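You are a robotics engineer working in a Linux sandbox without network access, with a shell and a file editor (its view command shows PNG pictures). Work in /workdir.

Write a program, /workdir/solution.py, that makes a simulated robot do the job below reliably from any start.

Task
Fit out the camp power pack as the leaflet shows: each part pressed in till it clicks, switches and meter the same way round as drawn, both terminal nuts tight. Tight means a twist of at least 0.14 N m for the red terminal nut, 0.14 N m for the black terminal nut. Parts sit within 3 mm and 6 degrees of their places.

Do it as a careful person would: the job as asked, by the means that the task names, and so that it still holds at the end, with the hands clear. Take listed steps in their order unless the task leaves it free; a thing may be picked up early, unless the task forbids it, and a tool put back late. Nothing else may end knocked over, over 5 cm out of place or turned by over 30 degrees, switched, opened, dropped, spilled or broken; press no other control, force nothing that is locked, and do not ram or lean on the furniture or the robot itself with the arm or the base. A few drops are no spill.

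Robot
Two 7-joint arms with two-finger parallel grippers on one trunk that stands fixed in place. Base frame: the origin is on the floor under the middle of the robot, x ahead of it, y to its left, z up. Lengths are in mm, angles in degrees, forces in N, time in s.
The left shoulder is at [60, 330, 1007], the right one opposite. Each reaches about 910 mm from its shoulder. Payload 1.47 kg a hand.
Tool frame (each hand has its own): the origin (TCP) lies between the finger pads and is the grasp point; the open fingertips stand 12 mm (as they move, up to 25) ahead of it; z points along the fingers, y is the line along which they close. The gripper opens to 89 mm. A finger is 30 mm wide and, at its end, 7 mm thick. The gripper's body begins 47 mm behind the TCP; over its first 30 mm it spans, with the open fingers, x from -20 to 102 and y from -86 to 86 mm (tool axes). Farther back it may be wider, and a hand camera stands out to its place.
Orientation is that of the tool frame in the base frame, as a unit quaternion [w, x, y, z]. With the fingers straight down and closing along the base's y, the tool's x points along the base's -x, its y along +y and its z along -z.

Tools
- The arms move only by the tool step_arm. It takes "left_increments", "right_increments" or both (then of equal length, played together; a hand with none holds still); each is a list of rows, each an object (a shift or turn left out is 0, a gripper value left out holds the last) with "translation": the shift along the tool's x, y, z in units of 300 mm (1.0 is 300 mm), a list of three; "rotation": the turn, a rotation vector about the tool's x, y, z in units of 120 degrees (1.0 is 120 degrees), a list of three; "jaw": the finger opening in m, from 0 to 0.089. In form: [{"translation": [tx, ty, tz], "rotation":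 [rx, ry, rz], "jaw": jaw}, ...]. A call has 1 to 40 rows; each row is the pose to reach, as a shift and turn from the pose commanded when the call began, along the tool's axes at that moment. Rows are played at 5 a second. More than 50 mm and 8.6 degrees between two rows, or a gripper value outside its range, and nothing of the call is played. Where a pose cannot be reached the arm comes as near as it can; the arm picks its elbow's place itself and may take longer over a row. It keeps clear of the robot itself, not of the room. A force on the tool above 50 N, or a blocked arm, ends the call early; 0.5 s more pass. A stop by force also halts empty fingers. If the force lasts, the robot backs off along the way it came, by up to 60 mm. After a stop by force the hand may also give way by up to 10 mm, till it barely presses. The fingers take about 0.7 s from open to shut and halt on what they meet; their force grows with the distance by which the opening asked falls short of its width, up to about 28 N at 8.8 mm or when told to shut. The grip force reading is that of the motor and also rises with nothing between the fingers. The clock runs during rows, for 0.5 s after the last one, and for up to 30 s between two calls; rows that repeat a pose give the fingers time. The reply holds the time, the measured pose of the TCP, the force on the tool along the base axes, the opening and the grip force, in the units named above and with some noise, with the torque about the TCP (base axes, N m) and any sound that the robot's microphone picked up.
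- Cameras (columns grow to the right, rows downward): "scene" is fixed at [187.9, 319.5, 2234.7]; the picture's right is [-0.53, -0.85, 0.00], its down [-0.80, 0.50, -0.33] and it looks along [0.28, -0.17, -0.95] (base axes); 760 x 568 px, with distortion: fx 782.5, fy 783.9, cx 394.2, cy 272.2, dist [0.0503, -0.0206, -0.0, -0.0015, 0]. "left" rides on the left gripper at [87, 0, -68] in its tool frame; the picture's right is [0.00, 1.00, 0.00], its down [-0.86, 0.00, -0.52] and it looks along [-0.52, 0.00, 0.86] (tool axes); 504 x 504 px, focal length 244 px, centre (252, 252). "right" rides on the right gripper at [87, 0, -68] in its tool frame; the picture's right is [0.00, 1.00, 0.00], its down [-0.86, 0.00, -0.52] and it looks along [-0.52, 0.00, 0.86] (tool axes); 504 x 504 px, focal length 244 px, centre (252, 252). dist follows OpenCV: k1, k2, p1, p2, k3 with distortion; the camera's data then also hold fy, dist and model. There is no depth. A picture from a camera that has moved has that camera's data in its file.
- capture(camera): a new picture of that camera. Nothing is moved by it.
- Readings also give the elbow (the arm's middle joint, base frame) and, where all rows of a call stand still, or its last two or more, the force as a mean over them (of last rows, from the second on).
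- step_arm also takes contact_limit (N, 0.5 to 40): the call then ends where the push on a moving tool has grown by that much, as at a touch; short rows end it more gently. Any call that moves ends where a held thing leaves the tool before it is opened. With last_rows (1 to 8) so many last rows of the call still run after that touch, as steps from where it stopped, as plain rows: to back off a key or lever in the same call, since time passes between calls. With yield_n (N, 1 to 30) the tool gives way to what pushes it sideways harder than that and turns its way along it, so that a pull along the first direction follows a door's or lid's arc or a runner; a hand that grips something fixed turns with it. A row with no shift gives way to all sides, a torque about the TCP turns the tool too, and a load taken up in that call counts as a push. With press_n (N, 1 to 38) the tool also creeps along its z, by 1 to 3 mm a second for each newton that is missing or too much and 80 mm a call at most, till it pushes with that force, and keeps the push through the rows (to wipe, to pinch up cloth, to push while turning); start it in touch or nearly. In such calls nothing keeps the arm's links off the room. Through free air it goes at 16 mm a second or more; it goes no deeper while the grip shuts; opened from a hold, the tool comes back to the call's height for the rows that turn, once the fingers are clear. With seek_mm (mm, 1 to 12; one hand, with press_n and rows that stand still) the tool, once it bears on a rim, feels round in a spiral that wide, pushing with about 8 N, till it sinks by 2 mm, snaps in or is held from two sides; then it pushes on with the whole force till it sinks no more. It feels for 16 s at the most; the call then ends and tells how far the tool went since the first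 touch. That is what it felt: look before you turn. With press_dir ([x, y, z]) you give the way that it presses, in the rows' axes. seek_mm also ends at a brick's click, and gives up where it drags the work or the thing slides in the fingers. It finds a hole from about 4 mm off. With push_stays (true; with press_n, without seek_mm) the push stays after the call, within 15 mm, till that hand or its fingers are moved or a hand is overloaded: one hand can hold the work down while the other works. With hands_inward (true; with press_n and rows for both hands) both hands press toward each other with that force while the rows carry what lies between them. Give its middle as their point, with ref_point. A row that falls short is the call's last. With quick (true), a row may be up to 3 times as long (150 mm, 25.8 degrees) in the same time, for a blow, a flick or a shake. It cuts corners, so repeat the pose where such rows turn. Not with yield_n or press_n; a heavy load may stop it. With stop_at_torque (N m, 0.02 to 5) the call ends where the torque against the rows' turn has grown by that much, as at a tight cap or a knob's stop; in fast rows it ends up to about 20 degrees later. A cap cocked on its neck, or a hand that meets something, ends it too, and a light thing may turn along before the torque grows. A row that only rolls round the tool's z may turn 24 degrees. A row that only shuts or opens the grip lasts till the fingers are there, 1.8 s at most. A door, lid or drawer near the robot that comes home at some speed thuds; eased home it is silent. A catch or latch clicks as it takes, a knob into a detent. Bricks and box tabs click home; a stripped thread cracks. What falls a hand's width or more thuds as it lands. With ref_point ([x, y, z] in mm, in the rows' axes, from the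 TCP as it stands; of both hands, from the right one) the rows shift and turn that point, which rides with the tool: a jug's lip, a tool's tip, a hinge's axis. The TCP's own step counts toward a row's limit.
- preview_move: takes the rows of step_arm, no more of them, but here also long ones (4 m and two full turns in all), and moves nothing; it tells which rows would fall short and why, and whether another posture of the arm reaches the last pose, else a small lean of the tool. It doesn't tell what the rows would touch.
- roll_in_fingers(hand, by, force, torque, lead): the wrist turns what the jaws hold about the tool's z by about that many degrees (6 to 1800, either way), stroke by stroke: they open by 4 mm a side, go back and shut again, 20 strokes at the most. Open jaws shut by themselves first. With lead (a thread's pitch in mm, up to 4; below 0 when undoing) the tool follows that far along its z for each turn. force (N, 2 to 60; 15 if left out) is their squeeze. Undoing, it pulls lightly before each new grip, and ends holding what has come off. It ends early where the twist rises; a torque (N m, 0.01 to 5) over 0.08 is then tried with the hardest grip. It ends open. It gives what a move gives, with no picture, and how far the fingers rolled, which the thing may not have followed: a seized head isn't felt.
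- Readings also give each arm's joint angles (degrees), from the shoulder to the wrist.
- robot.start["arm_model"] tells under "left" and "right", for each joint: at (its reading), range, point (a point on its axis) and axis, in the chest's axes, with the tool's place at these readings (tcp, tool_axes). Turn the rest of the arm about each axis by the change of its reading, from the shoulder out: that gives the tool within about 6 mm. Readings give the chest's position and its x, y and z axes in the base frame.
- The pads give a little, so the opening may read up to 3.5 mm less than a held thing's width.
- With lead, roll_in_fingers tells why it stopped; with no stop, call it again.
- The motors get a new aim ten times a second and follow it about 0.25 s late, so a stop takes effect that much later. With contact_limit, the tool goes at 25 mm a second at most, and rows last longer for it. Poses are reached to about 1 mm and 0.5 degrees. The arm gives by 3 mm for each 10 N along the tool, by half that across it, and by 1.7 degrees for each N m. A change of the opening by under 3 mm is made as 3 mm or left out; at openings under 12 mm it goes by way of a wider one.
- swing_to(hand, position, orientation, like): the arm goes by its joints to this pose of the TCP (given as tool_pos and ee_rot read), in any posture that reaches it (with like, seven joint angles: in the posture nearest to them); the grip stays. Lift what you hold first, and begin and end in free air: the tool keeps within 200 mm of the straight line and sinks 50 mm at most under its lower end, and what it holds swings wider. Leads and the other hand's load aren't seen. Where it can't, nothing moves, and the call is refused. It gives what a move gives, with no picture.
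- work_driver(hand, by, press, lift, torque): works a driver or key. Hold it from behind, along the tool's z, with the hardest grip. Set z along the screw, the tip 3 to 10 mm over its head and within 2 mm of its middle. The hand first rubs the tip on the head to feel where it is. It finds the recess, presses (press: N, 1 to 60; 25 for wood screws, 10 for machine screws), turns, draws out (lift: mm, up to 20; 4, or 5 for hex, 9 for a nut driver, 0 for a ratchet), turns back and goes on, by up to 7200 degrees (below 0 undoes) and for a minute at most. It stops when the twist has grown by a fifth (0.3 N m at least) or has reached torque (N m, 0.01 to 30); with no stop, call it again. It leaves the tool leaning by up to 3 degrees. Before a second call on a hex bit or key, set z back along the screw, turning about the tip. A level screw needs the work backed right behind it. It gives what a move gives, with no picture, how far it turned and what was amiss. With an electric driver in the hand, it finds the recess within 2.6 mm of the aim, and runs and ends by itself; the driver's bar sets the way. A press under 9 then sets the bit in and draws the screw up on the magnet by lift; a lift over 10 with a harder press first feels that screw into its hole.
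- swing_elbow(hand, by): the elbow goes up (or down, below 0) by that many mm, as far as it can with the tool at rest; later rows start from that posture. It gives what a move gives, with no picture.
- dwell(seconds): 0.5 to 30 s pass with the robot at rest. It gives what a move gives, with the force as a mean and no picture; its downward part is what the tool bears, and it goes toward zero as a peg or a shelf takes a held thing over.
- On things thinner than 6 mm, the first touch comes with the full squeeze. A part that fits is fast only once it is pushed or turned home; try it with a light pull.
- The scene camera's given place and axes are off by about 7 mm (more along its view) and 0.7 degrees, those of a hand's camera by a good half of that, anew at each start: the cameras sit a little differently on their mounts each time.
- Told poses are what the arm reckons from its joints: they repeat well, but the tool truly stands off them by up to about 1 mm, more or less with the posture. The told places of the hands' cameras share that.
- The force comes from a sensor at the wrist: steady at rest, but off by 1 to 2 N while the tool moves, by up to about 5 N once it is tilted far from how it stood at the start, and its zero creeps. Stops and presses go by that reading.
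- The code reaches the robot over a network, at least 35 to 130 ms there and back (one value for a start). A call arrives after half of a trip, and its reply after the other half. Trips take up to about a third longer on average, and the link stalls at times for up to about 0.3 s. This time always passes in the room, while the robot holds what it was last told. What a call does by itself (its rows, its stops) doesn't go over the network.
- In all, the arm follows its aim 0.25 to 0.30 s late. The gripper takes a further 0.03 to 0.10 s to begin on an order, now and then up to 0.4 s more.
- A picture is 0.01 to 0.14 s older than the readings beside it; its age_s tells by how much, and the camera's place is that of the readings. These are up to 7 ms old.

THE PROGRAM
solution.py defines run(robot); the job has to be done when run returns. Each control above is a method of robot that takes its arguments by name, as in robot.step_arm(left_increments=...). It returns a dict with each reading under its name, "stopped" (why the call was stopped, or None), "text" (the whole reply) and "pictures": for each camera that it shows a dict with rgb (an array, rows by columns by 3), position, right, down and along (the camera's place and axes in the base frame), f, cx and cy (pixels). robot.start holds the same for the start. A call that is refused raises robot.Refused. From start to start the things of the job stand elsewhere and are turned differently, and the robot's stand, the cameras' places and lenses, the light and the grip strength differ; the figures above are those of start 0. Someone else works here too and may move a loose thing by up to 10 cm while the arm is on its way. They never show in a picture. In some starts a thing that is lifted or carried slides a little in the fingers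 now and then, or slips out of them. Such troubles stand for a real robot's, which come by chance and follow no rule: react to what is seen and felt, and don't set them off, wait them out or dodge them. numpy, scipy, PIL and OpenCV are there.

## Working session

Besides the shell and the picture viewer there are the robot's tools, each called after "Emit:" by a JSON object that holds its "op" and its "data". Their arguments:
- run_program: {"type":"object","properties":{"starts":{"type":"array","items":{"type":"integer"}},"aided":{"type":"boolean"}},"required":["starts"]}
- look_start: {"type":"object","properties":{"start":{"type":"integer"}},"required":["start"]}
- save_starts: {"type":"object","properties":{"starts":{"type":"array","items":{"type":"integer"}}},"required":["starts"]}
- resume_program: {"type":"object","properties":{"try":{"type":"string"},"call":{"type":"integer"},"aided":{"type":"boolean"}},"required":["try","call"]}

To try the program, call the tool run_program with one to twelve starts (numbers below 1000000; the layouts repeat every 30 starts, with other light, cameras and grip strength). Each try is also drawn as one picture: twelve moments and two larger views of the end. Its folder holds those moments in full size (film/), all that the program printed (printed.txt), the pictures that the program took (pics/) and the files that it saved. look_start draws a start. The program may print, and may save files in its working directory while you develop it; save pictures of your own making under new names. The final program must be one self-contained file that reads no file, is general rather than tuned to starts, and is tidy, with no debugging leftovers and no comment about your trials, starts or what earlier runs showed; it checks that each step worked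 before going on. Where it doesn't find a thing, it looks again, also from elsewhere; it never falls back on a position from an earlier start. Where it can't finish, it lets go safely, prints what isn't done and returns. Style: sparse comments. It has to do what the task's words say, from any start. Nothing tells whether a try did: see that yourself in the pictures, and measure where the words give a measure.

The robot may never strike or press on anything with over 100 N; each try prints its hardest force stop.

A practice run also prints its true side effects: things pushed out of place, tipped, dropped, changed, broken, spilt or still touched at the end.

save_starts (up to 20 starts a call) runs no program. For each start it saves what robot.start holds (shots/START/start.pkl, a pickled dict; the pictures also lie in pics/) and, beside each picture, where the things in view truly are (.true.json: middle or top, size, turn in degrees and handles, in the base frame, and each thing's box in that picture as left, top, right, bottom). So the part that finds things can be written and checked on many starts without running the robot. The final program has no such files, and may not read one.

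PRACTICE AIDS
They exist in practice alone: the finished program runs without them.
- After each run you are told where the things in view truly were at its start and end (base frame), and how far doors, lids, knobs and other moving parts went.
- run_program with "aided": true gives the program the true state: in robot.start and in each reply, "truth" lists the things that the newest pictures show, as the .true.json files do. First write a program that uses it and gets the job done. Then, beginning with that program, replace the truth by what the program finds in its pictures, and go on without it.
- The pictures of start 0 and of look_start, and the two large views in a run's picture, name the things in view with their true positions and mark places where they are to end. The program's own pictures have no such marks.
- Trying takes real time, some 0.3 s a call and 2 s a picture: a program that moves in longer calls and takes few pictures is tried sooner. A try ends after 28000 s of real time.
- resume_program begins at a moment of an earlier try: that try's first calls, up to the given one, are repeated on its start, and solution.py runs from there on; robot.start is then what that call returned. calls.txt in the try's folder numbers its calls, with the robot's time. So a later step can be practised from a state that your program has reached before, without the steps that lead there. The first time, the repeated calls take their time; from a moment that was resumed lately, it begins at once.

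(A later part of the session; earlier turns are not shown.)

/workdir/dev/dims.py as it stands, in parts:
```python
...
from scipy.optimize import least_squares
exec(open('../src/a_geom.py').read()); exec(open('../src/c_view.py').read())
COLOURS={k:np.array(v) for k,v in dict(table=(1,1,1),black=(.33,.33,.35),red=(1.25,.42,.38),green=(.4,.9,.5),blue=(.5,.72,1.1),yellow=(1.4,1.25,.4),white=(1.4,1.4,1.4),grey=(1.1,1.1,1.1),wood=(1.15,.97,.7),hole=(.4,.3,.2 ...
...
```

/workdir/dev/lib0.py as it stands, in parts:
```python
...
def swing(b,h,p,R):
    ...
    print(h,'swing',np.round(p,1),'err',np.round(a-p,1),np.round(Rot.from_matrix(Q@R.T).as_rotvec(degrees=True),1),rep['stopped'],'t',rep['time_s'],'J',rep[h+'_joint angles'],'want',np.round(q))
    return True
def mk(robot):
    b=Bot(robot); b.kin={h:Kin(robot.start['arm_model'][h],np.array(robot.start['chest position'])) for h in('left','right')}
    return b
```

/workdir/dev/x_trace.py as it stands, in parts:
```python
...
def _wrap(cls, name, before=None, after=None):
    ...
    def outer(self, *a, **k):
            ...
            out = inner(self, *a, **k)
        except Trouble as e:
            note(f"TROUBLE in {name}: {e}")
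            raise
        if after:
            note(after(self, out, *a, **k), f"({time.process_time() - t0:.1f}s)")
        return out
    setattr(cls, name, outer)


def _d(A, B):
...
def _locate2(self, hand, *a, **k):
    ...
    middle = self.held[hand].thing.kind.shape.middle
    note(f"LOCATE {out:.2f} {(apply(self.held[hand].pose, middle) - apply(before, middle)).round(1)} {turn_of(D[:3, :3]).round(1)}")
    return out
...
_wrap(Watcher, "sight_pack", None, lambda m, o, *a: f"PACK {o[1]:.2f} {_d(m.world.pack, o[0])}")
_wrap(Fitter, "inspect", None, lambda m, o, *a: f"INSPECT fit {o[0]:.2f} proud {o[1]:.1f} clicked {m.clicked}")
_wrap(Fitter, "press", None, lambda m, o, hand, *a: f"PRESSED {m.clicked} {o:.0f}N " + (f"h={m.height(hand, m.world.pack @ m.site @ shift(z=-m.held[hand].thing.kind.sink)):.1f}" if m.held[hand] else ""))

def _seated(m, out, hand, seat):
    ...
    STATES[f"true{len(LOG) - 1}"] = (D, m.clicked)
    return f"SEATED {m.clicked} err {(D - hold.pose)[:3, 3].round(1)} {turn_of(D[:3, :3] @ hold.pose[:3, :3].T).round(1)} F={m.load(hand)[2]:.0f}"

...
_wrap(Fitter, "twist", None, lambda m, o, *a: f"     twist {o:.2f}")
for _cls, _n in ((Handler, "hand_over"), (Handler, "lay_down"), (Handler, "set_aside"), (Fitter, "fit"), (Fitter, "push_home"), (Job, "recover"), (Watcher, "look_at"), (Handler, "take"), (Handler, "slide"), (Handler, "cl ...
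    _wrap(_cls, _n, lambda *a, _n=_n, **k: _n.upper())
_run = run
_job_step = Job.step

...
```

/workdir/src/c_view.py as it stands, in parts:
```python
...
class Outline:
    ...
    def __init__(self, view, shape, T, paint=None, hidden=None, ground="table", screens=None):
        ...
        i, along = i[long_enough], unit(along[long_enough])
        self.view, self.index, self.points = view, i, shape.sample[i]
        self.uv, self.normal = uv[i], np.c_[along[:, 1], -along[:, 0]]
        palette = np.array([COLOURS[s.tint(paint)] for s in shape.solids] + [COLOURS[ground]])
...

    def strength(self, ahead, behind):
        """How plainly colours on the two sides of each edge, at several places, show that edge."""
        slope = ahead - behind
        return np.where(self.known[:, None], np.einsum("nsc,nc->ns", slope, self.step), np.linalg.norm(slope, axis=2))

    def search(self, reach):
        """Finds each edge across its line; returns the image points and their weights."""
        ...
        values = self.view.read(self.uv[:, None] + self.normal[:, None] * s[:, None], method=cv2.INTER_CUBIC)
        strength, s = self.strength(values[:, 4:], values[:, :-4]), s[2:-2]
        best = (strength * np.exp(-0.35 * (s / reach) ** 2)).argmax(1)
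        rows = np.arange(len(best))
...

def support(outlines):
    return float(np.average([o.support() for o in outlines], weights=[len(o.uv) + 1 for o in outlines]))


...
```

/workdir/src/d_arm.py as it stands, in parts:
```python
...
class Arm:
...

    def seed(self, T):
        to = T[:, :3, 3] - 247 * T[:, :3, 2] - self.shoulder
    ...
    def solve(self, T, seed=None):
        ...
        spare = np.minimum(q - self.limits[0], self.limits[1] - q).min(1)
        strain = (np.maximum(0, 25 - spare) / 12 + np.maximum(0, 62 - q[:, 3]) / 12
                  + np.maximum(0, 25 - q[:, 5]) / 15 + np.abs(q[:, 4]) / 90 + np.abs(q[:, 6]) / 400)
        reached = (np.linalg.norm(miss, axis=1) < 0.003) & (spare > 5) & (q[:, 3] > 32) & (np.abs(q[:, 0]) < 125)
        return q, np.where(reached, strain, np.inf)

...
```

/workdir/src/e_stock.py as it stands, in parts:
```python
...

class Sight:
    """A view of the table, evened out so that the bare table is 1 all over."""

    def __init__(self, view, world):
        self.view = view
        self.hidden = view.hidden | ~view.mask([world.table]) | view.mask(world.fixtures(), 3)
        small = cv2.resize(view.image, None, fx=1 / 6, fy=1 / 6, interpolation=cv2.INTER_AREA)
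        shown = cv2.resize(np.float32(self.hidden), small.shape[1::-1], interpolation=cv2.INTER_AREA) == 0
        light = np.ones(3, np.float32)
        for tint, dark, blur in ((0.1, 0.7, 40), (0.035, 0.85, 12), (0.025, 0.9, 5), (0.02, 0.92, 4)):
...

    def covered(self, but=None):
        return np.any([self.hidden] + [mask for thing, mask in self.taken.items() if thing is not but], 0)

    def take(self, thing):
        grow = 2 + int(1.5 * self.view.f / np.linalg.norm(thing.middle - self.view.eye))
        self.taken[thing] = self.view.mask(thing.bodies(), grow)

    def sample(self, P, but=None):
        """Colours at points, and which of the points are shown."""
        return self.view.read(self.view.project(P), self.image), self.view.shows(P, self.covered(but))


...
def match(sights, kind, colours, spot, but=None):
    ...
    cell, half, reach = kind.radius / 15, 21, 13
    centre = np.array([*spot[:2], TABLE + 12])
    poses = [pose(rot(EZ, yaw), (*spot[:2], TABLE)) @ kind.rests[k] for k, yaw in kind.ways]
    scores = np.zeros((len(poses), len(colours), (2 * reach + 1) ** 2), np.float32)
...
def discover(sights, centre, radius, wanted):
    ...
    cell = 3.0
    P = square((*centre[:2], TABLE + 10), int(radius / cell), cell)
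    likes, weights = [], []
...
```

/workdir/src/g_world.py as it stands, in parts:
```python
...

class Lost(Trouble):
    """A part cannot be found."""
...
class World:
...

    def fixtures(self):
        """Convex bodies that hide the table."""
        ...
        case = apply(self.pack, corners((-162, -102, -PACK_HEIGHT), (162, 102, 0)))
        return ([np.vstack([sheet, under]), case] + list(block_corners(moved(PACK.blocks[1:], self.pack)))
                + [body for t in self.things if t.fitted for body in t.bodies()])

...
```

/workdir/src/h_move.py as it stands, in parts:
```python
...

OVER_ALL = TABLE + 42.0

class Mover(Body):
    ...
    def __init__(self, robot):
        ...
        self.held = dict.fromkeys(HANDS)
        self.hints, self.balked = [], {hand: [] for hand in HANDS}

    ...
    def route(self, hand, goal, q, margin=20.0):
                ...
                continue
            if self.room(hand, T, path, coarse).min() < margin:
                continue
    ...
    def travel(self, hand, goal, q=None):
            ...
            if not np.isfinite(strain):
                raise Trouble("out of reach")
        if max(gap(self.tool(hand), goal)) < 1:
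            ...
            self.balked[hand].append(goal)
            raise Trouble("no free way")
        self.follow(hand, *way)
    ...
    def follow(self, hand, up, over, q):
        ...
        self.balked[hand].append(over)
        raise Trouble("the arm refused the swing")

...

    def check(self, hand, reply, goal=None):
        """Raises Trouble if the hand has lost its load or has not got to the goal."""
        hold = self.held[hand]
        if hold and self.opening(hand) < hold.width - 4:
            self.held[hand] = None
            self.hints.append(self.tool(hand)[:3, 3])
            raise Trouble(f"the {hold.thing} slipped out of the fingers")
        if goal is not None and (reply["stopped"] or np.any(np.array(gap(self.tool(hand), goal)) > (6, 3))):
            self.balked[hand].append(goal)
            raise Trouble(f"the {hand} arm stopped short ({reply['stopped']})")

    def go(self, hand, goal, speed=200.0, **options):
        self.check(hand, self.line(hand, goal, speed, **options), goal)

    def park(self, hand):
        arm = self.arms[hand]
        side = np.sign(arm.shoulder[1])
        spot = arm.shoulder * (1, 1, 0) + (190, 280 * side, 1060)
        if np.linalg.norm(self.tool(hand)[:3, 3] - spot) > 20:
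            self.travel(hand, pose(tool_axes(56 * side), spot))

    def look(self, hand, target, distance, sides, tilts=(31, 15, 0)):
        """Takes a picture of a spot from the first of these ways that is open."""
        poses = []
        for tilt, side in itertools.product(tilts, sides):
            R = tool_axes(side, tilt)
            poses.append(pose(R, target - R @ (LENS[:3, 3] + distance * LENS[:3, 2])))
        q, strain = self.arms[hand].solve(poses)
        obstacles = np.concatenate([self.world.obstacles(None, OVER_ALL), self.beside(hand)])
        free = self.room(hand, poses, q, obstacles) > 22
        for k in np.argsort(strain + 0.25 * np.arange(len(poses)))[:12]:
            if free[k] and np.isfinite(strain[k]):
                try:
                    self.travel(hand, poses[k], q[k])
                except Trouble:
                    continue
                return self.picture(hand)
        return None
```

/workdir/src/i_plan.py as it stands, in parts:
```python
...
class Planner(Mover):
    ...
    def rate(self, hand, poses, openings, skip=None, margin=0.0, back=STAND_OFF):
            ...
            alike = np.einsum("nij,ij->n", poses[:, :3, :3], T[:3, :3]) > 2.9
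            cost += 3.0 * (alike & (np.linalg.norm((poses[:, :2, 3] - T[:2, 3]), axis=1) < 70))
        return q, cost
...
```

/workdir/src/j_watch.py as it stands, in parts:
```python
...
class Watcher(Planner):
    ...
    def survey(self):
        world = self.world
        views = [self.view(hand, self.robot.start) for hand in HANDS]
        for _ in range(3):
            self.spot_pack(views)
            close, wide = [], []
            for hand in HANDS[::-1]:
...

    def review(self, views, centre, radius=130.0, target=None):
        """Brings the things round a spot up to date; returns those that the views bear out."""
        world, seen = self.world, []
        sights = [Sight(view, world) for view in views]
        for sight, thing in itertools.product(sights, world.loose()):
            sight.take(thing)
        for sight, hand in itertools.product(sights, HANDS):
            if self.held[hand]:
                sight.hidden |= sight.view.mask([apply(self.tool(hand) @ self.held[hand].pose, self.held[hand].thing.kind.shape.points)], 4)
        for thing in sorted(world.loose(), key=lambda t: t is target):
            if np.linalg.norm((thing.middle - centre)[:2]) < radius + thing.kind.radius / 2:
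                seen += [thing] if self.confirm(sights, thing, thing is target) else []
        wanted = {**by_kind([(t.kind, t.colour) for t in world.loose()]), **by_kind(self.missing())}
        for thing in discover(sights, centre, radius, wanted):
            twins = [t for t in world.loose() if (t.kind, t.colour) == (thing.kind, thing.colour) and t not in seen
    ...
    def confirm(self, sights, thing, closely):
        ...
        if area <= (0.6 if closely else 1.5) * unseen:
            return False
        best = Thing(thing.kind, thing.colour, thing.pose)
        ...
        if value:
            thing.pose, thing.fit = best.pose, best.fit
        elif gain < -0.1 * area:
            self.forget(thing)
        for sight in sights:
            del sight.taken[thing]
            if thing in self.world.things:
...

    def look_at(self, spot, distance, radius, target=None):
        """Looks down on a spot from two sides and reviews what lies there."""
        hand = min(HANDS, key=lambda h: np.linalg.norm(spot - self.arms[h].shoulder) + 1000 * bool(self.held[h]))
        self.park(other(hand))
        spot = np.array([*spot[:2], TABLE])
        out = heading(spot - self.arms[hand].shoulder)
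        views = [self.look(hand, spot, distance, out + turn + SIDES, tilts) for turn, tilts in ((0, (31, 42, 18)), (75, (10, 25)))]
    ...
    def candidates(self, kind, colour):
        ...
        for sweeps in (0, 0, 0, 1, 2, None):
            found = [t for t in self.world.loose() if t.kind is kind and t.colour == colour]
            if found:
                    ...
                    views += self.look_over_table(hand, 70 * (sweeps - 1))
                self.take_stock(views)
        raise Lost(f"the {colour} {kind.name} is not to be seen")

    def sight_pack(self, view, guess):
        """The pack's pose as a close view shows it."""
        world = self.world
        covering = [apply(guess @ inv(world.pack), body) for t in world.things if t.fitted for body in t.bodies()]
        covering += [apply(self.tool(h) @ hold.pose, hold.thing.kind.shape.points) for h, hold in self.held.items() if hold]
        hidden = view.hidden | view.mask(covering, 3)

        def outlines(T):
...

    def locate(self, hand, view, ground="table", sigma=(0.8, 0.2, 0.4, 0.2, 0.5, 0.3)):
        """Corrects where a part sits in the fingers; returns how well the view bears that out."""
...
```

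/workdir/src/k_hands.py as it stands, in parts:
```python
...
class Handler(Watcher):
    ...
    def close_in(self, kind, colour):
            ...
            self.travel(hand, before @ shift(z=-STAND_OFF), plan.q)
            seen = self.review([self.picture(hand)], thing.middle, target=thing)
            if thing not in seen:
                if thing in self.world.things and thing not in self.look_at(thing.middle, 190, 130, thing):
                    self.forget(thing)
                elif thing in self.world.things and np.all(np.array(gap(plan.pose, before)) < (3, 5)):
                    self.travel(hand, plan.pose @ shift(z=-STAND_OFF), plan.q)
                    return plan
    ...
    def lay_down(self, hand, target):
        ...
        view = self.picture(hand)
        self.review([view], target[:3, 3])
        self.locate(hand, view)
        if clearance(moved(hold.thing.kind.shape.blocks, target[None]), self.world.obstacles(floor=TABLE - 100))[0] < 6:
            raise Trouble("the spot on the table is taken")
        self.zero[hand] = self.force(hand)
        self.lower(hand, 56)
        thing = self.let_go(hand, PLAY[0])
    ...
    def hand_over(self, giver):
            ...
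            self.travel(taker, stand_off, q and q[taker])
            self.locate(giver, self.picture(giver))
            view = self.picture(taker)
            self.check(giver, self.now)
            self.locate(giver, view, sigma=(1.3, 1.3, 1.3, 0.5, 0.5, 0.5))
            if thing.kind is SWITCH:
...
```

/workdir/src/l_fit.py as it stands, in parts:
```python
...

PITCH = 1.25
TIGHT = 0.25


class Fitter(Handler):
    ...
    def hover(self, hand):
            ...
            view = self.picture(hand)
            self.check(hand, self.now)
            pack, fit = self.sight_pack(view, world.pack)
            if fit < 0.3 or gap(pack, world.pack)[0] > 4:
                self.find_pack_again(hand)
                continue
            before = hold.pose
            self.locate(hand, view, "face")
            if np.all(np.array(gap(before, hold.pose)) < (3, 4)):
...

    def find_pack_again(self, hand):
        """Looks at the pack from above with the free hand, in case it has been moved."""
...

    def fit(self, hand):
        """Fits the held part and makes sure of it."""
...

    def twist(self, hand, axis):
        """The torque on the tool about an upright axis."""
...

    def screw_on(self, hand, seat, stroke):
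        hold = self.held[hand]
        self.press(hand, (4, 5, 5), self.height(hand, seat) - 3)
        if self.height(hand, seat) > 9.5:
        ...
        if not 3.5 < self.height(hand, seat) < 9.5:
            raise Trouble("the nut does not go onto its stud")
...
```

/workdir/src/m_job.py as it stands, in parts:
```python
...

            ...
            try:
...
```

```bash
cd /workdir/dev; cp -r ../src /tmp/src_bak_0500; cat > /tmp/e1.py <<'E'
from ed import *
# ---- c_view
sub('c_view.py','''    def strength(self, ahead, behind):
        """How plainly colours on the two sides of each edge, at several places, show that edge."""
        slope = ahead - behind
        return np.where(self.known[:, None], np.einsum("nsc,nc->ns", slope, self.step), np.linalg.norm(slope, axis=2))

''','')
sub('c_view.py','''        strength, s = self.strength(values[:, 4:], values[:, :-4]), s[2:-2]
''','''        slope, s = values[:, 4:] - values[:, :-4], s[2:-2]
        strength = np.where(self.known[:, None], np.einsum("nsc,nc->ns", slope, self.step), np.linalg.norm(slope, axis=2))
''')
sub('c_view.py','''        self.view, self.index, self.points = view, i, shape.sample[i]
''','''        self.view, self.points, self.tangent = view, shape.sample[i], shape.tangent[i]
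''')
between('c_view.py','''    def strength(self, ahead, behind):
        slope = np.log''','''

def support(outlines)''','''    def scores(self, T, moves, line):
        """How plainly the picture shows the edges that run along a line, after each of some moves."""
        k = np.flatnonzero(np.abs(self.tangent @ T[:3, :3].T @ line) > 0.6)
        if len(k) < 5:
            return np.zeros(len(moves))
        points, tangent, normal, known = self.points[k], self.tangent[k], self.normal[k], self.known[k]
        between = points[:, None] - points
        apart = np.linalg.norm(between, axis=2)
        same_edge = (np.linalg.norm(np.cross(between, tangent), axis=2) <= 0.3 * apart) & (apart < 9) & (tangent @ tangent.T > 0.7)
        uv, shade = self.view.project(apply(T, points) + moves[:, None]), np.log(self.view.image + 0.12)
        slope = same_edge / same_edge.sum(1, keepdims=True) @ (self.view.read(uv + 0.9 * normal, shade)
                                                               - self.view.read(uv - 0.9 * normal, shade))
        step = self.step[k] * known[:, None]
        along = (slope * step).sum(2)
        rest = np.linalg.norm(slope - along[..., None] * step, axis=2)
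        return np.tanh((along + np.where(known, 0.4, 1.0) * rest) / 0.3).mean(1)
''')
# ---- d_arm
sub('d_arm.py','''    def seed(self, T):''','''    def apart(self, T):
        """How far the hand keeps from the other arm's column."""
        ends = np.array([T[:, :3, 3], T[:, :3, 3] - 200 * T[:, :3, 2]]) - self.shoulder * (1, -1, 1)
        return np.linalg.norm(ends[..., :2], axis=2).min(0)

    def seed(self, T):''')
sub('d_arm.py','''        strain = (np.maximum(0, 25 - spare) / 12 + np.maximum(0, 62 - q[:, 3]) / 12
''','''        strain = (np.maximum(0, 25 - spare) / 12 + np.maximum(0, 62 - q[:, 3]) / 12 + 3 * ramp(self.apart(T), 330, 250)
''')
sub('d_arm.py','''        return q, np.where(reached, strain, np.inf)''','''        return q, np.where(reached & (self.apart(T) > 250), strain, np.inf)''')
# ---- e_stock
between('e_stock.py','class Sight:','''        small = cv2.resize''','''class Sight:
    """A view of the table or of the pack's face, evened out so that this ground is 1 all over."""

    def __init__(self, view, world, on_pack=False):
        self.view = view
        ground, covers = world.face() if on_pack else (world.table, world.fixtures())
        self.level = world.pack[2, 3] if on_pack else TABLE
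        self.hidden = view.hidden | ~view.mask([ground]) | view.mask(covers, 3)
''')
between('e_stock.py','    def covered(self','    def sample(','''    def covered(self, but=None):
        out = self.hidden.flatten()
        for thing, pixels in self.taken.items():
            out[pixels] |= thing is not but
        return out.reshape(self.hidden.shape)

    def take(self, thing):
        grow = 2 + int(1.5 * self.view.f / np.linalg.norm(thing.middle - self.view.eye))
        self.taken[thing] = np.flatnonzero(self.view.mask(thing.bodies(), grow))

''')
sub('e_stock.py','''    centre = np.array([*spot[:2], TABLE + 12])
    poses = [pose(rot(EZ, yaw), (*spot[:2], TABLE)) @''','''    centre = np.array([*spot[:2], sights[0].level + 12])
    poses = [pose(rot(EZ, yaw), centre - 12 * EZ) @''')
sub('e_stock.py','square((*centre[:2], TABLE + 10)','square((*centre[:2], sights[0].level + 10)')
# ---- g_world
sub('g_world.py','''class Lost(Trouble):''','''class Blocked(Trouble):
    """An arm cannot get where it is to go."""


class Lost(Trouble):''')
sub('g_world.py','''    def fixtures(self):''','''    def on_pack(self, spot):
        x, y, z = apply(inv(self.pack), spot)
        return abs(x) < 165 and abs(y) < 105 and z > -10

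    def face(self):
        """The corners of the pack's face, and convex bodies that hide it."""
        return (apply(self.pack, corners((-160, -100, 0), (160, 100, 0))),
                [apply(self.pack, s.points) for s in PACK.solids[1:]] + self.fitted_bodies())

    def fitted_bodies(self):
        return [body for t in self.things if t.fitted for body in t.bodies()]

    def fixtures(self):''')
sub('g_world.py','''        return ([np.vstack([sheet, under]), case] + list(block_corners(moved(PACK.blocks[1:], self.pack)))
                + [body for t in self.things if t.fitted for body in t.bodies()])''','''        return [np.vstack([sheet, under]), case, *block_corners(moved(PACK.blocks[1:], self.pack)), *self.fitted_bodies()]''')
# ---- h_move
sub('h_move.py','OVER_ALL = TABLE + 42.0','OVER_ALL, ALOFT = TABLE + 42.0, 1130.0')
sub('h_move.py','self.hints, self.balked = [], {hand: [] for hand in HANDS}','self.hints, self.fallen, self.balked = [], [], {hand: [] for hand in HANDS}')
sub('h_move.py','''            if self.room(hand, T, path, coarse).min() < margin:''','''            if arm.apart(T).min() < 240 or self.room(hand, T, path, coarse).min() < margin:''')
sub('h_move.py','raise Trouble("out of reach")','raise Blocked("out of reach")')
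sub('h_move.py','raise Trouble("no free way")','raise Blocked("no free way")')
sub('h_move.py','raise Trouble("the arm refused the swing")','raise Blocked("the arm refused the swing")')
between('h_move.py','    def check(self','    def look(self','''    def check(self, hand, reply, goal=None):
        """Raises Trouble if the hand has lost hold of its load or has not got to the goal."""
        hold = self.held[hand]
        if hold and (self.opening(hand) < hold.width - 4 or "left the tool" in (reply["stopped"] or "")):
            self.jaws(hand, 0)
            if self.opening(hand) > 4:
                hold.width = self.opening(hand)
                raise Trouble(f"the {hold.thing} turned in the fingers")
            self.held[hand] = None
            self.fallen.append((hold.thing, self.tool(hand)[:3, 3]))
            self.jaws(hand, 8)
            raise Trouble(f"the {hold.thing} slipped out of the fingers")
        if goal is not None and (reply["stopped"] or np.any(np.array(gap(self.tool(hand), goal)) > (6, 3))):
            self.balked[hand].append(goal)
            raise Blocked(f"the {hand} arm stopped short")

    def go(self, hand, goal, speed=200.0, **options):
        self.check(hand, self.line(hand, goal, speed, **options), goal)

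    def park(self, hand):
        arm = self.arms[hand]
        side = np.sign(arm.shoulder[1])
        home = pose(tool_axes(56 * side), arm.shoulder * (1, 1, 0) + (190, 280 * side, 1060))
        if gap(self.tool(hand), home)[0] > 20:
            try:
                self.travel(hand, home)
            except Blocked:
                self.untangle(hand, home)
                self.travel(hand, home)

    def untangle(self, hand, home):
        """Goes up high, where the robot may find its own way to a plain posture."""
        self.check(hand, self.line(hand, shift(z=max(ALOFT - self.tool(hand)[2, 3], 0)) @ self.tool(hand), 100))
        for goal in (self.tool(hand), shift(z=ALOFT - home[2, 3]) @ home) if self.tool(hand)[2, 3] > ALOFT - 50 else ():
            with contextlib.suppress(self.robot.Refused):
                self.check(hand, self.swing(hand, goal, self.arms[hand].solve(goal)[0][0]))

''')
sub('h_move.py','''                except Trouble:
                    continue
                return self.picture''','''                except Blocked:
                    continue
                return self.picture''')
# ---- i_plan
sub('i_plan.py','''            cost += 3.0 * (alike & (np.linalg.norm((poses[:, :2, 3] - T[:2, 3]), axis=1) < 70))''','''            cost += (0.7 + 2.3 * alike) * (np.linalg.norm(poses[:, :2, 3] - T[:2, 3], axis=1) < 70)''')
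# ---- j_watch
sub('j_watch.py','''        views = [self.view(hand, self.robot.start) for hand in HANDS]
''','''        views = [self.view(hand, self.robot.start) for hand in HANDS]
        for hand in HANDS:
            self.park(hand)
''')
between('j_watch.py','    def review(self','''        for thing in discover(sights, centre, radius, wanted)''','''    def review(self, views, centre, radius=130.0, target=None):
        """Brings the things round a spot up to date; returns those that the views bear out."""
        world, seen, on_pack = self.world, [], self.world.on_pack(centre)
        sights = [Sight(view, world, on_pack) for view in views]
        for sight, thing in itertools.product(sights, world.loose()):
            sight.take(thing)
        for sight in sights:
            sight.hidden |= sight.view.mask(self.loads(), 4)
        for thing in sorted(world.loose(), key=lambda t: t is target):
            if np.linalg.norm((thing.middle - centre)[:2]) < radius + thing.kind.radius / 2 and world.on_pack(thing.middle) == on_pack:
                seen += [thing] if self.confirm(sights, thing, thing is target) else []
        wanted = {**by_kind([(t.kind, t.colour) for t in world.loose() if not on_pack]), **by_kind(self.missing())}
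''')
sub('j_watch.py','''    def review(self''','''    def loads(self):
        return [apply(self.tool(hand) @ hold.pose, hold.thing.kind.shape.points) for hand, hold in self.held.items() if hold]

    def review(self''')
sub('j_watch.py','''            thing.pose, thing.fit = best.pose, best.fit
''','''            thing.pose, thing.fit = best.pose, best.fit
            if closely and thing.kind is FUSE:
                thing.colour = max(by_kind(STOCK)[FUSE], key=lambda colour: explained(
                    chosen, Thing(FUSE, colour, thing.pose), thing)[0] + 0.2 * area * (colour == thing.colour))
''')
sub('j_watch.py','''        spot = np.array([*spot[:2], TABLE])
''','''        spot = np.array([*spot[:2], self.world.pack[2, 3] if self.world.on_pack(spot) else TABLE])
''')
sub('j_watch.py','''                self.take_stock(views)
        raise Lost''','''                self.take_stock(views)
                for x in (-80, 80) if (kind, colour) in self.missing() else ():
                    self.look_at(apply(self.world.pack, (x, 0, 0)), 230, 140)
        raise Lost''')
sub('j_watch.py','''        covering = [apply(guess @ inv(world.pack), body) for t in world.things if t.fitted for body in t.bodies()]
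        covering += [apply(self.tool(h) @ hold.pose, hold.thing.kind.shape.points) for h, hold in self.held.items() if hold]
        hidden = view.hidden | view.mask(covering, 3)
''','''        hidden = view.hidden | view.mask([apply(guess @ inv(world.pack), b) for b in world.fitted_bodies()] + self.loads(), 3)
''')
between('j_watch.py','    def locate(self',None,'''    def screens(self):
        return np.concatenate([self.blocks(hand)[:13] for hand in HANDS] + [moved(PACK.blocks[:1], self.world.pack)])

    def has_slid(self, hand, view):
        """Looks whether the held part has slid along the pads, and if so notes where to."""
        hold, tool, screens = self.held[hand], self.tool(hand), self.screens()
        pivot, turns = shift(z=tip(hold.width) - 5), np.arange(-21, 22, 3)
        moves = np.array([(x, 0, z) for x in np.arange(-4.5, 4.6, 0.75) for z in np.arange(-0.75, 10, 0.75)])
        poses = [pivot @ pose(rot(EY, turn)) @ inv(pivot) @ hold.pose for turn in turns]
        scores = np.array([ShadedOutline(view, hold.thing.kind.shape, tool @ T, hold.thing.colour, screens=screens).scores(
            tool @ T, moves @ tool[:3, :3].T, tool[:3, 1]) for T in poses])
        in_place = scores[np.abs(turns) <= 3][:, np.abs(moves).max(1) < 1].max()
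        scores -= 0.2 * ((turns[:, None] / 20) ** 2 + (moves[:, 0] / 5) ** 2 + ((moves[:, 2] - 2) / 9) ** 2)
        turn, move = np.unravel_index(np.argmax(scores), scores.shape)
        if scores[turn, move] < in_place + 0.2:
            return False
        hold.pose = shift(*moves[move]) @ poses[turn]
        return True

    def locate(self, hand, view, ground="table", sigma=(0.8, 0.2, 0.4, 0.2, 0.5, 0.3)):
        """Makes small corrections to where a part sits in the fingers."""
        hold, tool, screens = self.held[hand], self.tool(hand), self.screens()
        thing, shape = hold.thing, hold.thing.kind.shape
        sigma = np.add(sigma, (0, 0, 0, 0, 0, 3.0 * (thing.kind in (USB, METER))))
        hold.pose = inv(tool) @ refine(lambda T: [Outline(view, shape, T, thing.colour, ground=ground, screens=screens)],
                                       shape, tool @ hold.pose, sigma, (5, 3.5, 2, 1.5), tool[:3, :3])
''')
# ---- k_hands
sub('k_hands.py','''            seen = self.review([self.picture(hand)], thing.middle, target=thing)
            if thing not in seen:''','''            label = str(thing)
            if thing not in self.review([self.picture(hand)], thing.middle, target=thing) or str(thing) != label:''')
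sub('k_hands.py','''                elif thing in self.world.things and np.all(np.array(gap(plan.pose, before)) < (3, 5)):
''','''                elif thing in self.world.things and str(thing) == label and np.all(np.array(gap(plan.pose, before)) < (3, 5)):
                    self.park(other(hand))
''')
sub('k_hands.py','''        self.review([view], target[:3, 3])
        self.locate(hand, view)
''','''        self.check(hand, self.now)
        self.review([view], target[:3, 3])
        self.has_slid(hand, view)
        self.locate(hand, view)
''')
sub('k_hands.py','self.lower(hand, 56)','self.lower(hand, 68)')
sub('k_hands.py','''            self.locate(giver, self.picture(giver))
            view = self.picture(taker)
            self.check(giver, self.now)
''','''            own, view = self.picture(giver), self.picture(taker)
            self.check(giver, self.now)
            self.has_slid(giver, own)
            self.locate(giver, own)
''')
# ---- l_fit
sub('l_fit.py','''PITCH = 1.25
TIGHT = 0.25
''','''PITCH, TIGHT = 1.25, 0.25
GENTLE, FIRM, HARD = (6, 8), (12, 15, 19, 22, 25, 28, 28), (12, 20, 26, 31, 35, 39, 42, 44, 44)
''')
sub('l_fit.py','''            before = hold.pose
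            self.locate(hand, view, "face")''','''            if self.has_slid(hand, view):
                raise Trouble(f"the {hold.thing} slid in the fingers")
            before = hold.pose
            self.locate(hand, view, "face")''')
between('l_fit.py','    def fit(self','    def twist(self','''    def wriggle(self, hand, seat):
        """Rocks the held part about on its place under a light push, so that a far end drops in."""
        self.unload(hand)
        tool, moves = self.tool(hand), ((2, 0, 0), (-2, 0, 0), (0, 1.2, 0), (0, -1.2, 0), (0, 0, 1), (0, 0, -1), (0, 0, 0))
        poses = [seat @ pose(rot(EZ, turn), (x, y, 0)) @ inv(seat) @ tool for x, y, turn in moves for _ in range(4)]
        self.check(hand, self.play(hand, poses, press_n=8, press_dir=(-tool[2, :3]).tolist()))
        self.unload(hand)

    def fit(self, hand):
        """Fits the held part and makes sure of it."""
        self.park(other(hand))
        thing = self.held[hand].thing
        seat, stroke = self.hover(hand)
        self.clicked = False
        went_in = self.screw_on(hand, seat, stroke) if thing.kind is NUT else self.press_in(hand, seat)
        if not went_in and self.pull_out(hand):
            raise Trouble(f"the {thing} does not go into its place")
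        self.leave(hand, seat)
        if not (self.sits_low(hand, thing) and went_in if thing.kind is NUT else self.clicked or self.push_home(hand, thing)):
            self.world.things.remove(thing)
            self.fallen.append((thing, seat[:3, 3]))
            raise Trouble(f"the {thing} is not home")

    def leave(self, hand, seat):
        """Lets go of a part that stands in its place."""
        self.unload(hand)
        thing = self.let_go(hand, 9)
        thing.pose, thing.fitted = seat, True
        self.world.things.append(thing)
        self.rise(hand, 50)

    def press_in(self, hand, seat):
        """Presses the held part in, feeling for the hole where it bears on a rim; True if it went in."""
        kind, stuck = self.held[hand].thing.kind, False
        rim = kind.sink + mouth(kind) - 1.5
        for attempt in range(6):
            self.press(hand, GENTLE, self.height(hand, seat) + 2.5)
            firmly = stuck or self.height(hand, seat) < 8.5
            if firmly and not self.clicked:
                self.press(hand, FIRM, self.height(hand, seat) + 2.5)
            if self.clicked:
                break
            if kind is COVER and attempt == 0:
                self.wriggle(hand, seat)
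                continue
            stuck = self.height(hand, seat) < 3 or not self.seek(hand)
            if stuck and (firmly or self.height(hand, seat) > rim):
                break
        return self.clicked or self.height(hand, seat) < min(rim, 10.5)

    def push_home(self, hand, thing):
        """Presses on a part that stands in its place with the shut fingertips; True if it clicks."""
        R = self.tool(hand)[:3, :3]
        top = apply(thing.pose, (0, 0, thing.kind.shape.hi[2]))
        self.jaws(hand, 0)
        self.go(hand, pose(R, top - lowest(hand_blocks(0.0)[:2], R) + 16 * EZ), 60)
        self.zero[hand] = self.force(hand)
        self.press(hand, HARD, 28)
        self.unload(hand)
        self.rise(hand, 40)
        return self.clicked

    def pull_out(self, hand):
        """Draws the hand and what it holds straight up; False if that is fast."""
        self.unload(hand)
        fast = self.feel(hand, shift(z=35) @ self.tool(hand), 12.0)
        self.unload(hand)
        return not fast

    def retake(self, thing):
        """Grips a part that stands loose in its place; returns the hand, and the part's pose when fitted."""
        kind = thing.kind
        hand = min(HANDS, key=lambda h: self.head_costs(h, kind).min())
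        grasp = head_grasps(kind)[np.argmin(self.head_costs(hand, kind))]
        q, cost, _ = (a[0] for a in self.seating(hand, kind, [grasp.pose], [grasp.width]))
        thing.pose = self.world.pack @ self.site @ shift(z=-kind.sink) @ symmetries(kind)[np.argmin(cost)]
        self.park(other(hand))
        self.open_to(hand, grasp.width + 10)
        self.travel(hand, thing.pose @ grasp.pose @ shift(z=-STAND_OFF), q[np.argmin(cost)])
        in_hand = self.grip(hand, thing, Grasp(grasp.pose, grasp.width, 0.0, False))
        self.held[hand] = Hold(thing, in_hand, self.opening(hand), pose())
        return hand, thing.pose

    def sits_low(self, hand, thing):
        """False if a picture shows that a part stands proud of its place."""
        view, shape, screens = self.picture(hand), thing.kind.shape, self.screens()

        def outlines(T):
            return [Outline(view, shape, T, thing.colour, ground="face", screens=screens)]

        poses = [refine(outlines, shape, shift(z=z) @ thing.pose, (0.3, 0.3, 2, 0.5, 0.5, 2), (3, 2, 1.5)) for z in (0, 3, 6)]
        fit, proud = max((support(outlines(T)), (T - thing.pose)[2, 3]) for T in poses)
        return fit < 0.4 or proud < 3.5

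''')
sub('l_fit.py','''    def screw_on(self, hand, seat, stroke):
''','''    def screw_on(self, hand, seat, stroke):
        """Sets the held nut on its stud and turns it stroke by stroke; True once it is tight."""
''')
sub('l_fit.py','''            raise Trouble("the nut does not go onto its stud")''','''            return False''')
sub('l_fit.py','''> TIGHT:
                        return
''','''> TIGHT:
                        return True
''')
sub('l_fit.py','''> 0.17:
                    return
''','''> 0.17:
                    return True
''')
sub('l_fit.py','''        raise Trouble("the nut does not get tight")''','''        return False''')
E
python /tmp/e1.py; head -20 ../src/a_geom.py
```

```text
"""Fits out the camp power pack: nuts, outlets, meter, switches, relays, fuses, cover, key."""
import functools
import itertools
import re

import cv2
import numpy as np
from numpy.lib.stride_tricks import sliding_window_view
from scipy import ndimage
from scipy.spatial import ConvexHull
from scipy.spatial.transform import Rotation

HANDS = ("left", "right")
EX, EY, EZ = np.eye(3)


# ---------------------------------------------------------------- geometry

def unit(v):
    v = np.asarray(v, float)Traceback (most recent call last):
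  File "/tmp/e1.py", line 1, in <module>
    from ed import *
ModuleNotFoundError: No module named 'ed'
```

```bash
cd /workdir/dev; export OMP_NUM_THREADS=1 OPENBLAS_NUM_THREADS=1; cat >> /tmp/e1.py <<'E'
sub('a_geom.py','import functools\n','import contextlib\nimport functools\n')
between('l_fit.py','    def find_pack_again','''        found = [''','''    def find_pack_again(self):
        """Looks at the pack from above with a free hand, in case it has been moved."""
        world = self.world
        hand = self.onlooker(world.pack[:3, 3])
        view = self.look(hand, world.pack[:3, 3], 400, heading(world.pack[:3, 3] - self.arms[hand].shoulder) + SIDES)
        self.park(hand)
''')
sub('l_fit.py','self.find_pack_again(hand)','self.find_pack_again()')
sub('j_watch.py','''    def look_at(self''','''    def onlooker(self, spot):
        """The hand to look at a spot with; the other makes way."""
        hand = min(HANDS, key=lambda h: np.linalg.norm(spot - self.arms[h].shoulder) + 1000 * bool(self.held[h]))
        self.park(other(hand))
        return hand

    def look_at(self''')
sub('j_watch.py','''        hand = min(HANDS, key=lambda h: np.linalg.norm(spot - self.arms[h].shoulder) + 1000 * bool(self.held[h]))
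        self.park(other(hand))
        spot = np''','''        hand = self.onlooker(spot)
        spot = np''')
between('m_job.py','    def step(self','    def bring(self','''    def step(self, kind, colour, x, y):
        """Fits one part, taking up the work again after mishaps."""
        self.aim_at(x, y)
        for _ in range(10):
            try:
                if not self.gather():
                    self.bring(kind, colour)
                return
            except Lost:
                raise
            except Exception as trouble:
                print(f"{colour} {kind.name}: {trouble}")
                self.known = {}
                self.recover()
        raise Trouble(f"the {colour} {kind.name} could not be fitted")

    def gather(self):
        """Looks for what has slipped: on the pack, on the table and in its place; True if it sits fast there."""
        world = self.world
        while self.fallen:
            thing, spot = self.fallen.pop()
            nearest = apply(world.pack, np.clip(apply(inv(world.pack), spot), (-110, -50, 0), (110, 50, 0)))
            if np.linalg.norm((nearest - spot)[:2]) < 130:
                self.find_pack_again()
                self.look_at(nearest, 240, 200)
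            place = (world.pack @ self.site)[:2, 3]
            for t in world.loose():
                if np.linalg.norm(t.middle[:2] - place) < 20 and (t.pose[2, 2] > 0.9 or t.fit < 0.5):
                    world.things.remove(t)
            if (thing.kind, thing.colour) in self.missing():
                self.look_at(spot * (1, 1, 0), 300, 240)
            if (thing.kind, thing.colour) in self.missing() and np.linalg.norm(spot[:2] - place) < 50:
                hand, seat = self.retake(thing)
                if not self.pull_out(hand):
                    self.leave(hand, seat)
                    print(f"The {thing} holds against a pull, but may not be quite home.")
                    return True
                self.set_aside(hand)
        return False

''')
between('m_job.py','    def recover(self',None,'''    def recover(self):
        """Frees the hands and lays down what they hold."""
        for hand in sorted(HANDS, key=lambda h: bool(self.held[h])):
            for _ in range(3):
                try:
                    self.draw_back(hand)
                    if self.held[hand]:
                        self.set_aside(hand)
                    self.park(hand)
                    break
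                except Exception as trouble:
                    print(f"{hand} hand: {trouble}")

    def draw_back(self, hand):
        self.unload(hand, 8.0)
        if self.room(hand, [self.tool(hand)], None, self.world.obstacles())[0] < 25 and not self.pull_out(hand):
            spot = self.tool(hand)[:3, 3]
            if self.held[hand] and self.world.on_pack(spot):
                self.fallen.append((self.let_go(hand, 9), spot))
                self.rise(hand, 50)

    def finish(self):
        """Takes the hands clear; what cannot be set aside is put down where it is."""
        self.recover()
        for hand in HANDS:
            with contextlib.suppress(Trouble):
                if self.held[hand]:
                    self.lower(hand, self.tool(hand)[2, 3] - TABLE)
                    self.let_go(hand, 14)
                    self.rise(hand, 120)


def run(robot):
    job, done = Job(robot), 0
    try:
        job.survey()
        for step in STEPS:
            job.step(*step)
            done += 1
    except Trouble as trouble:
        print(f"Stopped: {trouble}.")
    job.finish()
    if done < len(STEPS):
        print("Not fitted: " + ", ".join(f"{colour} {kind.name}" for kind, colour, _, _ in STEPS[done:]))
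    else:
        print("All parts are fitted.")
''')
E
PYTHONPATH=. python /tmp/e1.py && cd .. && python dev/build.py all && python -m pyflakes solution.py; grep -n "\.index\b" src/*.py; (bash dev/allplans.sh > /tmp/plans.txt 2>&1; cat /tmp/plans.txt | cut -c1-220)
```

```text
2584 lines
src/e_find.py:34:    columns = [np.r_[0:4, 4 + 6 * cameras.index(v.camera) + np.arange(6), 4 + 6 * len(cameras) + 3 * k + np.arange(3)]
0 15s 14fu:l8>l3 15fu:l8>l3 18co:l7~>l1
1 18s 12fu:r8>r3 13fu:l17[green fuse]l9>l3 14fu:r6>r3 15fu:l9>l3
2 21s 3li:l23-drag[-155.   41.]l9>l2 6sw:l7>r3 7sw:l7 9sw:r8>r3 16fu:l12>l3 18co:l16-drag[ -41. -155.]l1
3 30s 6sw:r7>r3 7sw:l7>l3 16fu:l7>l3 18co:l14-drag[-200.    0.]l1
4 17s 11re:r7>r3 16fu:l7>l3 17fu:l9>l3
5 19s 6sw:l8>l3 7sw:l9~>l3 9sw:l5>l2 14fu:l8>l3
6 29s 7sw:l7>l3 9sw:l6>l3 13fu:l12[clear cover]l11~>l3
7 11s 15fu:r9>r3
8 22s 7sw:l9~>l3 11re:r7>r2 13fu:l8>l3 15fu:r7
9 17s 7sw:l5>l3 13fu:l8>l3 14fu:r9>r3 17fu:r7>r3
10 33s 9sw:l5>l3 11re:r6>r3 14fu:l9>l3 15fu:l6>l3 16fu:r8>r3 17fu:l9>l3 19ke:r5>r3
11 19s 6sw:r6>r3 7sw:l5>l3 13fu:l10~>l3
12 29s 6sw:l12~>r3 7sw:l9~>l3 11re:r9~>r2 14fu:r8>r3 15fu:l8>l3 16fu:l6>l3
13 19s 3li:r9>l3 4US:r8>l3 6sw:l32-stick[-240.    0.](cover left 9 True tilt 20 wide True)l11>r3 7sw:l8>r3 9sw:l9~>l3 11re:l30-stick[193. -52.](cover left 8 True tilt 7 wide False)r4 13fu:r10>r3 17fu:l10>l3
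14 19s 12fu:l7>l3 13fu:l9>l3 14fu:l8>l3
15 23s 4US:r6>l3 6sw:l8>r3 7sw:l8>r3 9sw:l10>l4 13fu:l13>l3 14fu:l28-stick[-280.    0.](cover left 6 True tilt 20 wide True)l12>l3 15fu:l11>l3 16fu:r9>r3 17fu:l11~>l3
16 21s 8sw:l8>l3 11re:r8>l2
17 21s 11re:r6>r2 12fu:r7 13fu:l9~>l3 15fu:l9>l3 16fu:l8>l3 17fu:l7>l3
18 12s 8sw:r8>l3
19 14s 6sw:l7 9sw:l10>l3 13fu:l13~>l3 14fu:l9>l3
20 15s 6sw:l9>r3 8sw:l6>l3 16fu:l8>l3
21 18s 6sw:l8~>r3 8sw:l7>l3 12fu:l9>l4 13fu:l12~>r3 17fu:l8>l3
22 15s 3li:r7>l2 14fu:l14~>l3 16fu:l9~>l3 17fu:l9>l3
23 15s 1nu:r11>r3 11re:l8>l2 13fu:l12>l3 16fu:l9~>l3 18co:l11~>l1 19ke:r8>l3
24 22s 7sw:r9>r3 9sw:l30-stick[160.   0.](cover left 5 False tilt 20 wide True)r10~>r3 13fu:l8>l3 14fu:l12~>l3
26 24s 4US:r6>l2 6sw:l9>r3 12fu:l9>l4 13fu:l9>l4 19ke:r7~>r3
27 25s 7sw:l7>l3 8sw:r8>r3 9sw:r7>r3
28 13s 13fu:r9>r3 14fu:l9>l3 15fu:l6>l3 18co:l14-drag[-20.  35.]l2
29 21s 11re:r8>r2 13fu:r9>r3 16fu:l6>l3
python3.13: No module named pyflakes
```

```bash
cd /workdir/dev; export OMP_NUM_THREADS=1 OPENBLAS_NUM_THREADS=1; cat > /tmp/e2.py <<'E'
from ed import *
f='/workdir/dev/x_trace.py'
sub(f,'''note(f"LOCATE {out:.2f} {''','''note(f"LOCATE 0 {''')
sub(f,'''_wrap(Fitter, "inspect", None, lambda m, o, *a: f"INSPECT fit {o[0]:.2f} proud {o[1]:.1f} clicked {m.clicked}")
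''','''_wrap(Fitter, "sits_low", None, lambda m, o, *a: f"LOW {o}")
_wrap(Fitter, "pull_out", None, lambda m, o, *a: f"PULL_OUT {o}")
_slid = Watcher.has_slid


def _slid2(self, hand, view):
    before = self.held[hand].pose
    out = _slid(self, hand, view)
    if out:
        middle = self.held[hand].thing.kind.shape.middle
        note(f"SLID {(apply(self.held[hand].pose, middle) - apply(before, middle)).round(1)} {gap(before, self.held[hand].pose)[1]:.0f}")
    return out


Watcher.has_slid = _slid2
''')
sub(f,'''return f"SEATED {m.clicked} err''','''return f"SEATED {out} {m.clicked} err''')
sub(f,'''(Handler, "close_in")):''','''(Handler, "close_in"), (Fitter, "retake"), (Fitter, "wriggle"), (Mover, "untangle"), (Fitter, "find_pack_again")):''')
sub(f,'''        except Trouble as e:
            note(f"TROUBLE in {name}: {e}")
            raise
''','''        except Trouble as e:
            note(f"TROUBLE in {name}: {e}")
            raise
        except Exception as e:
            if not getattr(e, "noted", False):
                note("CRASH", traceback.format_exc())
            e.noted = True
            raise
''')
sub(f,'''_run = run
''','''_wrap(Job, "gather", lambda m: f"GATHER {[(str(t), s.round()) for t, s in m.fallen]}" if m.fallen else "")
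_run = run
''')
E
PYTHONPATH=. python /tmp/e2.py; cat > x_fault.py <<'E'
FAULTS = {}
_hover, _press_in, _push_home = Fitter.hover, Fitter.press_in, Fitter.push_home


def _index(m):
    return [s[2:] for s in STEPS].index(tuple(m.site[:2, 3]))


def _drop(m, hand):
    hold = m.held[hand]
    m.jaws(hand, hold.width + 8)
    m.jaws(hand, hold.width - 12)
    m.check(hand, m.now)


def _hover2(m, hand):
    out = _hover(m, hand)
    fault = FAULTS.get(_index(m))
    if fault in ("seat", "face"):
        del FAULTS[_index(m)]
        m.rise(hand, RNG.uniform(5, 25) if fault == "seat" else 55)
        if fault == "face":
            to = np.clip(m.site[:3, 3] + (*RNG.uniform(-70, 70, 2), 0), (-140, -85, 0), (140, 85, 0)) - m.site[:3, 3]
            m.line(hand, shift(*(m.world.pack[:3, :3] @ to)) @ m.tool(hand), 100, contact_limit=5)
        note("FAULT", fault, apply(inv(m.world.pack), m.tool(hand)[:3, 3]).round())
        _drop(m, hand)
        out = _hover(m, hand)
    return out


def _press_in2(m, hand, seat):
    global FIRM
    firm = FIRM
    if FAULTS.get(_index(m)) == "click":
        FIRM = (8,)
    try:
        return _press_in(m, hand, seat)
    finally:
        FIRM = firm


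def _push_home2(m, hand, thing):
    if FAULTS.get(_index(m)) == "click":
        del FAULTS[_index(m)]
        note("FAULT click")
        return False
    return _push_home(m, hand, thing)


Fitter.hover, Fitter.press_in, Fitter.push_home = _hover2, _press_in2, _push_home2
_run2 = run


def run(robot):
    global RNG
    RNG = np.random.default_rng(int(np.abs(robot.start["left_joint angles"]).sum() * 10))
    FAULTS.update(zip(RNG.permutation(20)[:4].tolist(), ("seat", "face", "face", "click")))
    print("faults", FAULTS)
    _run2(robot)
E
cd ..; python dev/build.py all log.py x_trace.py x_fault.py; python - <<'E'
import ast,builtins,re
src=open('/workdir/solution.py').read(); t=ast.parse(src)
defined={n.name for n in ast.walk(t) if isinstance(n,(ast.FunctionDef,ast.ClassDef))}
attrs={n.attr for n in ast.walk(t) if isinstance(n,ast.Attribute) and isinstance(n.ctx,ast.Store)}
used={n.attr for n in ast.walk(t) if isinstance(n,ast.Attribute) and isinstance(n.value,ast.Name) and n.value.id in('self','world','m','job')}
print('unknown attrs',used-defined-attrs)
names={n.id for n in ast.walk(t) if isinstance(n,ast.Name) and isinstance(n.ctx,ast.Store)}|{a.arg for a in ast.walk(t) if isinstance(a,ast.arg)}|{(a.asname or a.name) for n in ast.walk(t) if isinstance(n,(ast.Import,ast.ImportFrom)) for a in n.names}|{h.name for h in ast.walk(t) if isinstance(h,ast.ExceptHandler)}
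print('unknown names',{n.id for n in ast.walk(t) if isinstance(n,ast.Name)}-names-defined-set(dir(builtins)))
E
cd dev; cat > t_tmp.py <<'E'
from off import *
for run,k in (('027_start7',86),('027_start21',63),('027_start7',92),('027_start13',89)):
    m,vs=moment(run,k); hand=[h for h in HANDS if m.held[h]][0]; t0=time.time(); print(m.has_slid(hand,vs[0]),time.time()-t0); m.locate(hand,vs[0],'face'); print(m.sight_pack(vs[0],m.world.pack)[1])
# false finds on the face
for run,k in (('027_start7',50),('027_start7',93),('027_start13',90),('027_start12',44),('027_start12',4)):
    m,vs=moment(run,k) if k>10 else (moment(run,44)[0],None)
    if vs is None: continue
    t0=time.time(); s=Sight(vs[0],m.world,True)
    found=discover([s],m.world.pack[:3,3],200,by_kind(STOCK[:-2])); print(run,k,[(str(t),apply(inv(m.world.pack),t.middle).round(),round(t.fit,2),round(t.share,2)) for t in found],round(time.time()-t0,1))
E
python t_tmp.py
```

```text
2856 lines
unknown attrs set()
unknown names set()
True 0.026697158813476562
0.5947886483960044
True 0.06778359413146973
0.7820206312108006
False 0.02299666404724121
0.6336329510583928
False 0.03780007362365723
0.8068808157548906
027_start7 50 [] 0.0
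027_start7 93 [] 0.9
027_start13 90 [] 0.6
027_start12 44 [] 0.0
```

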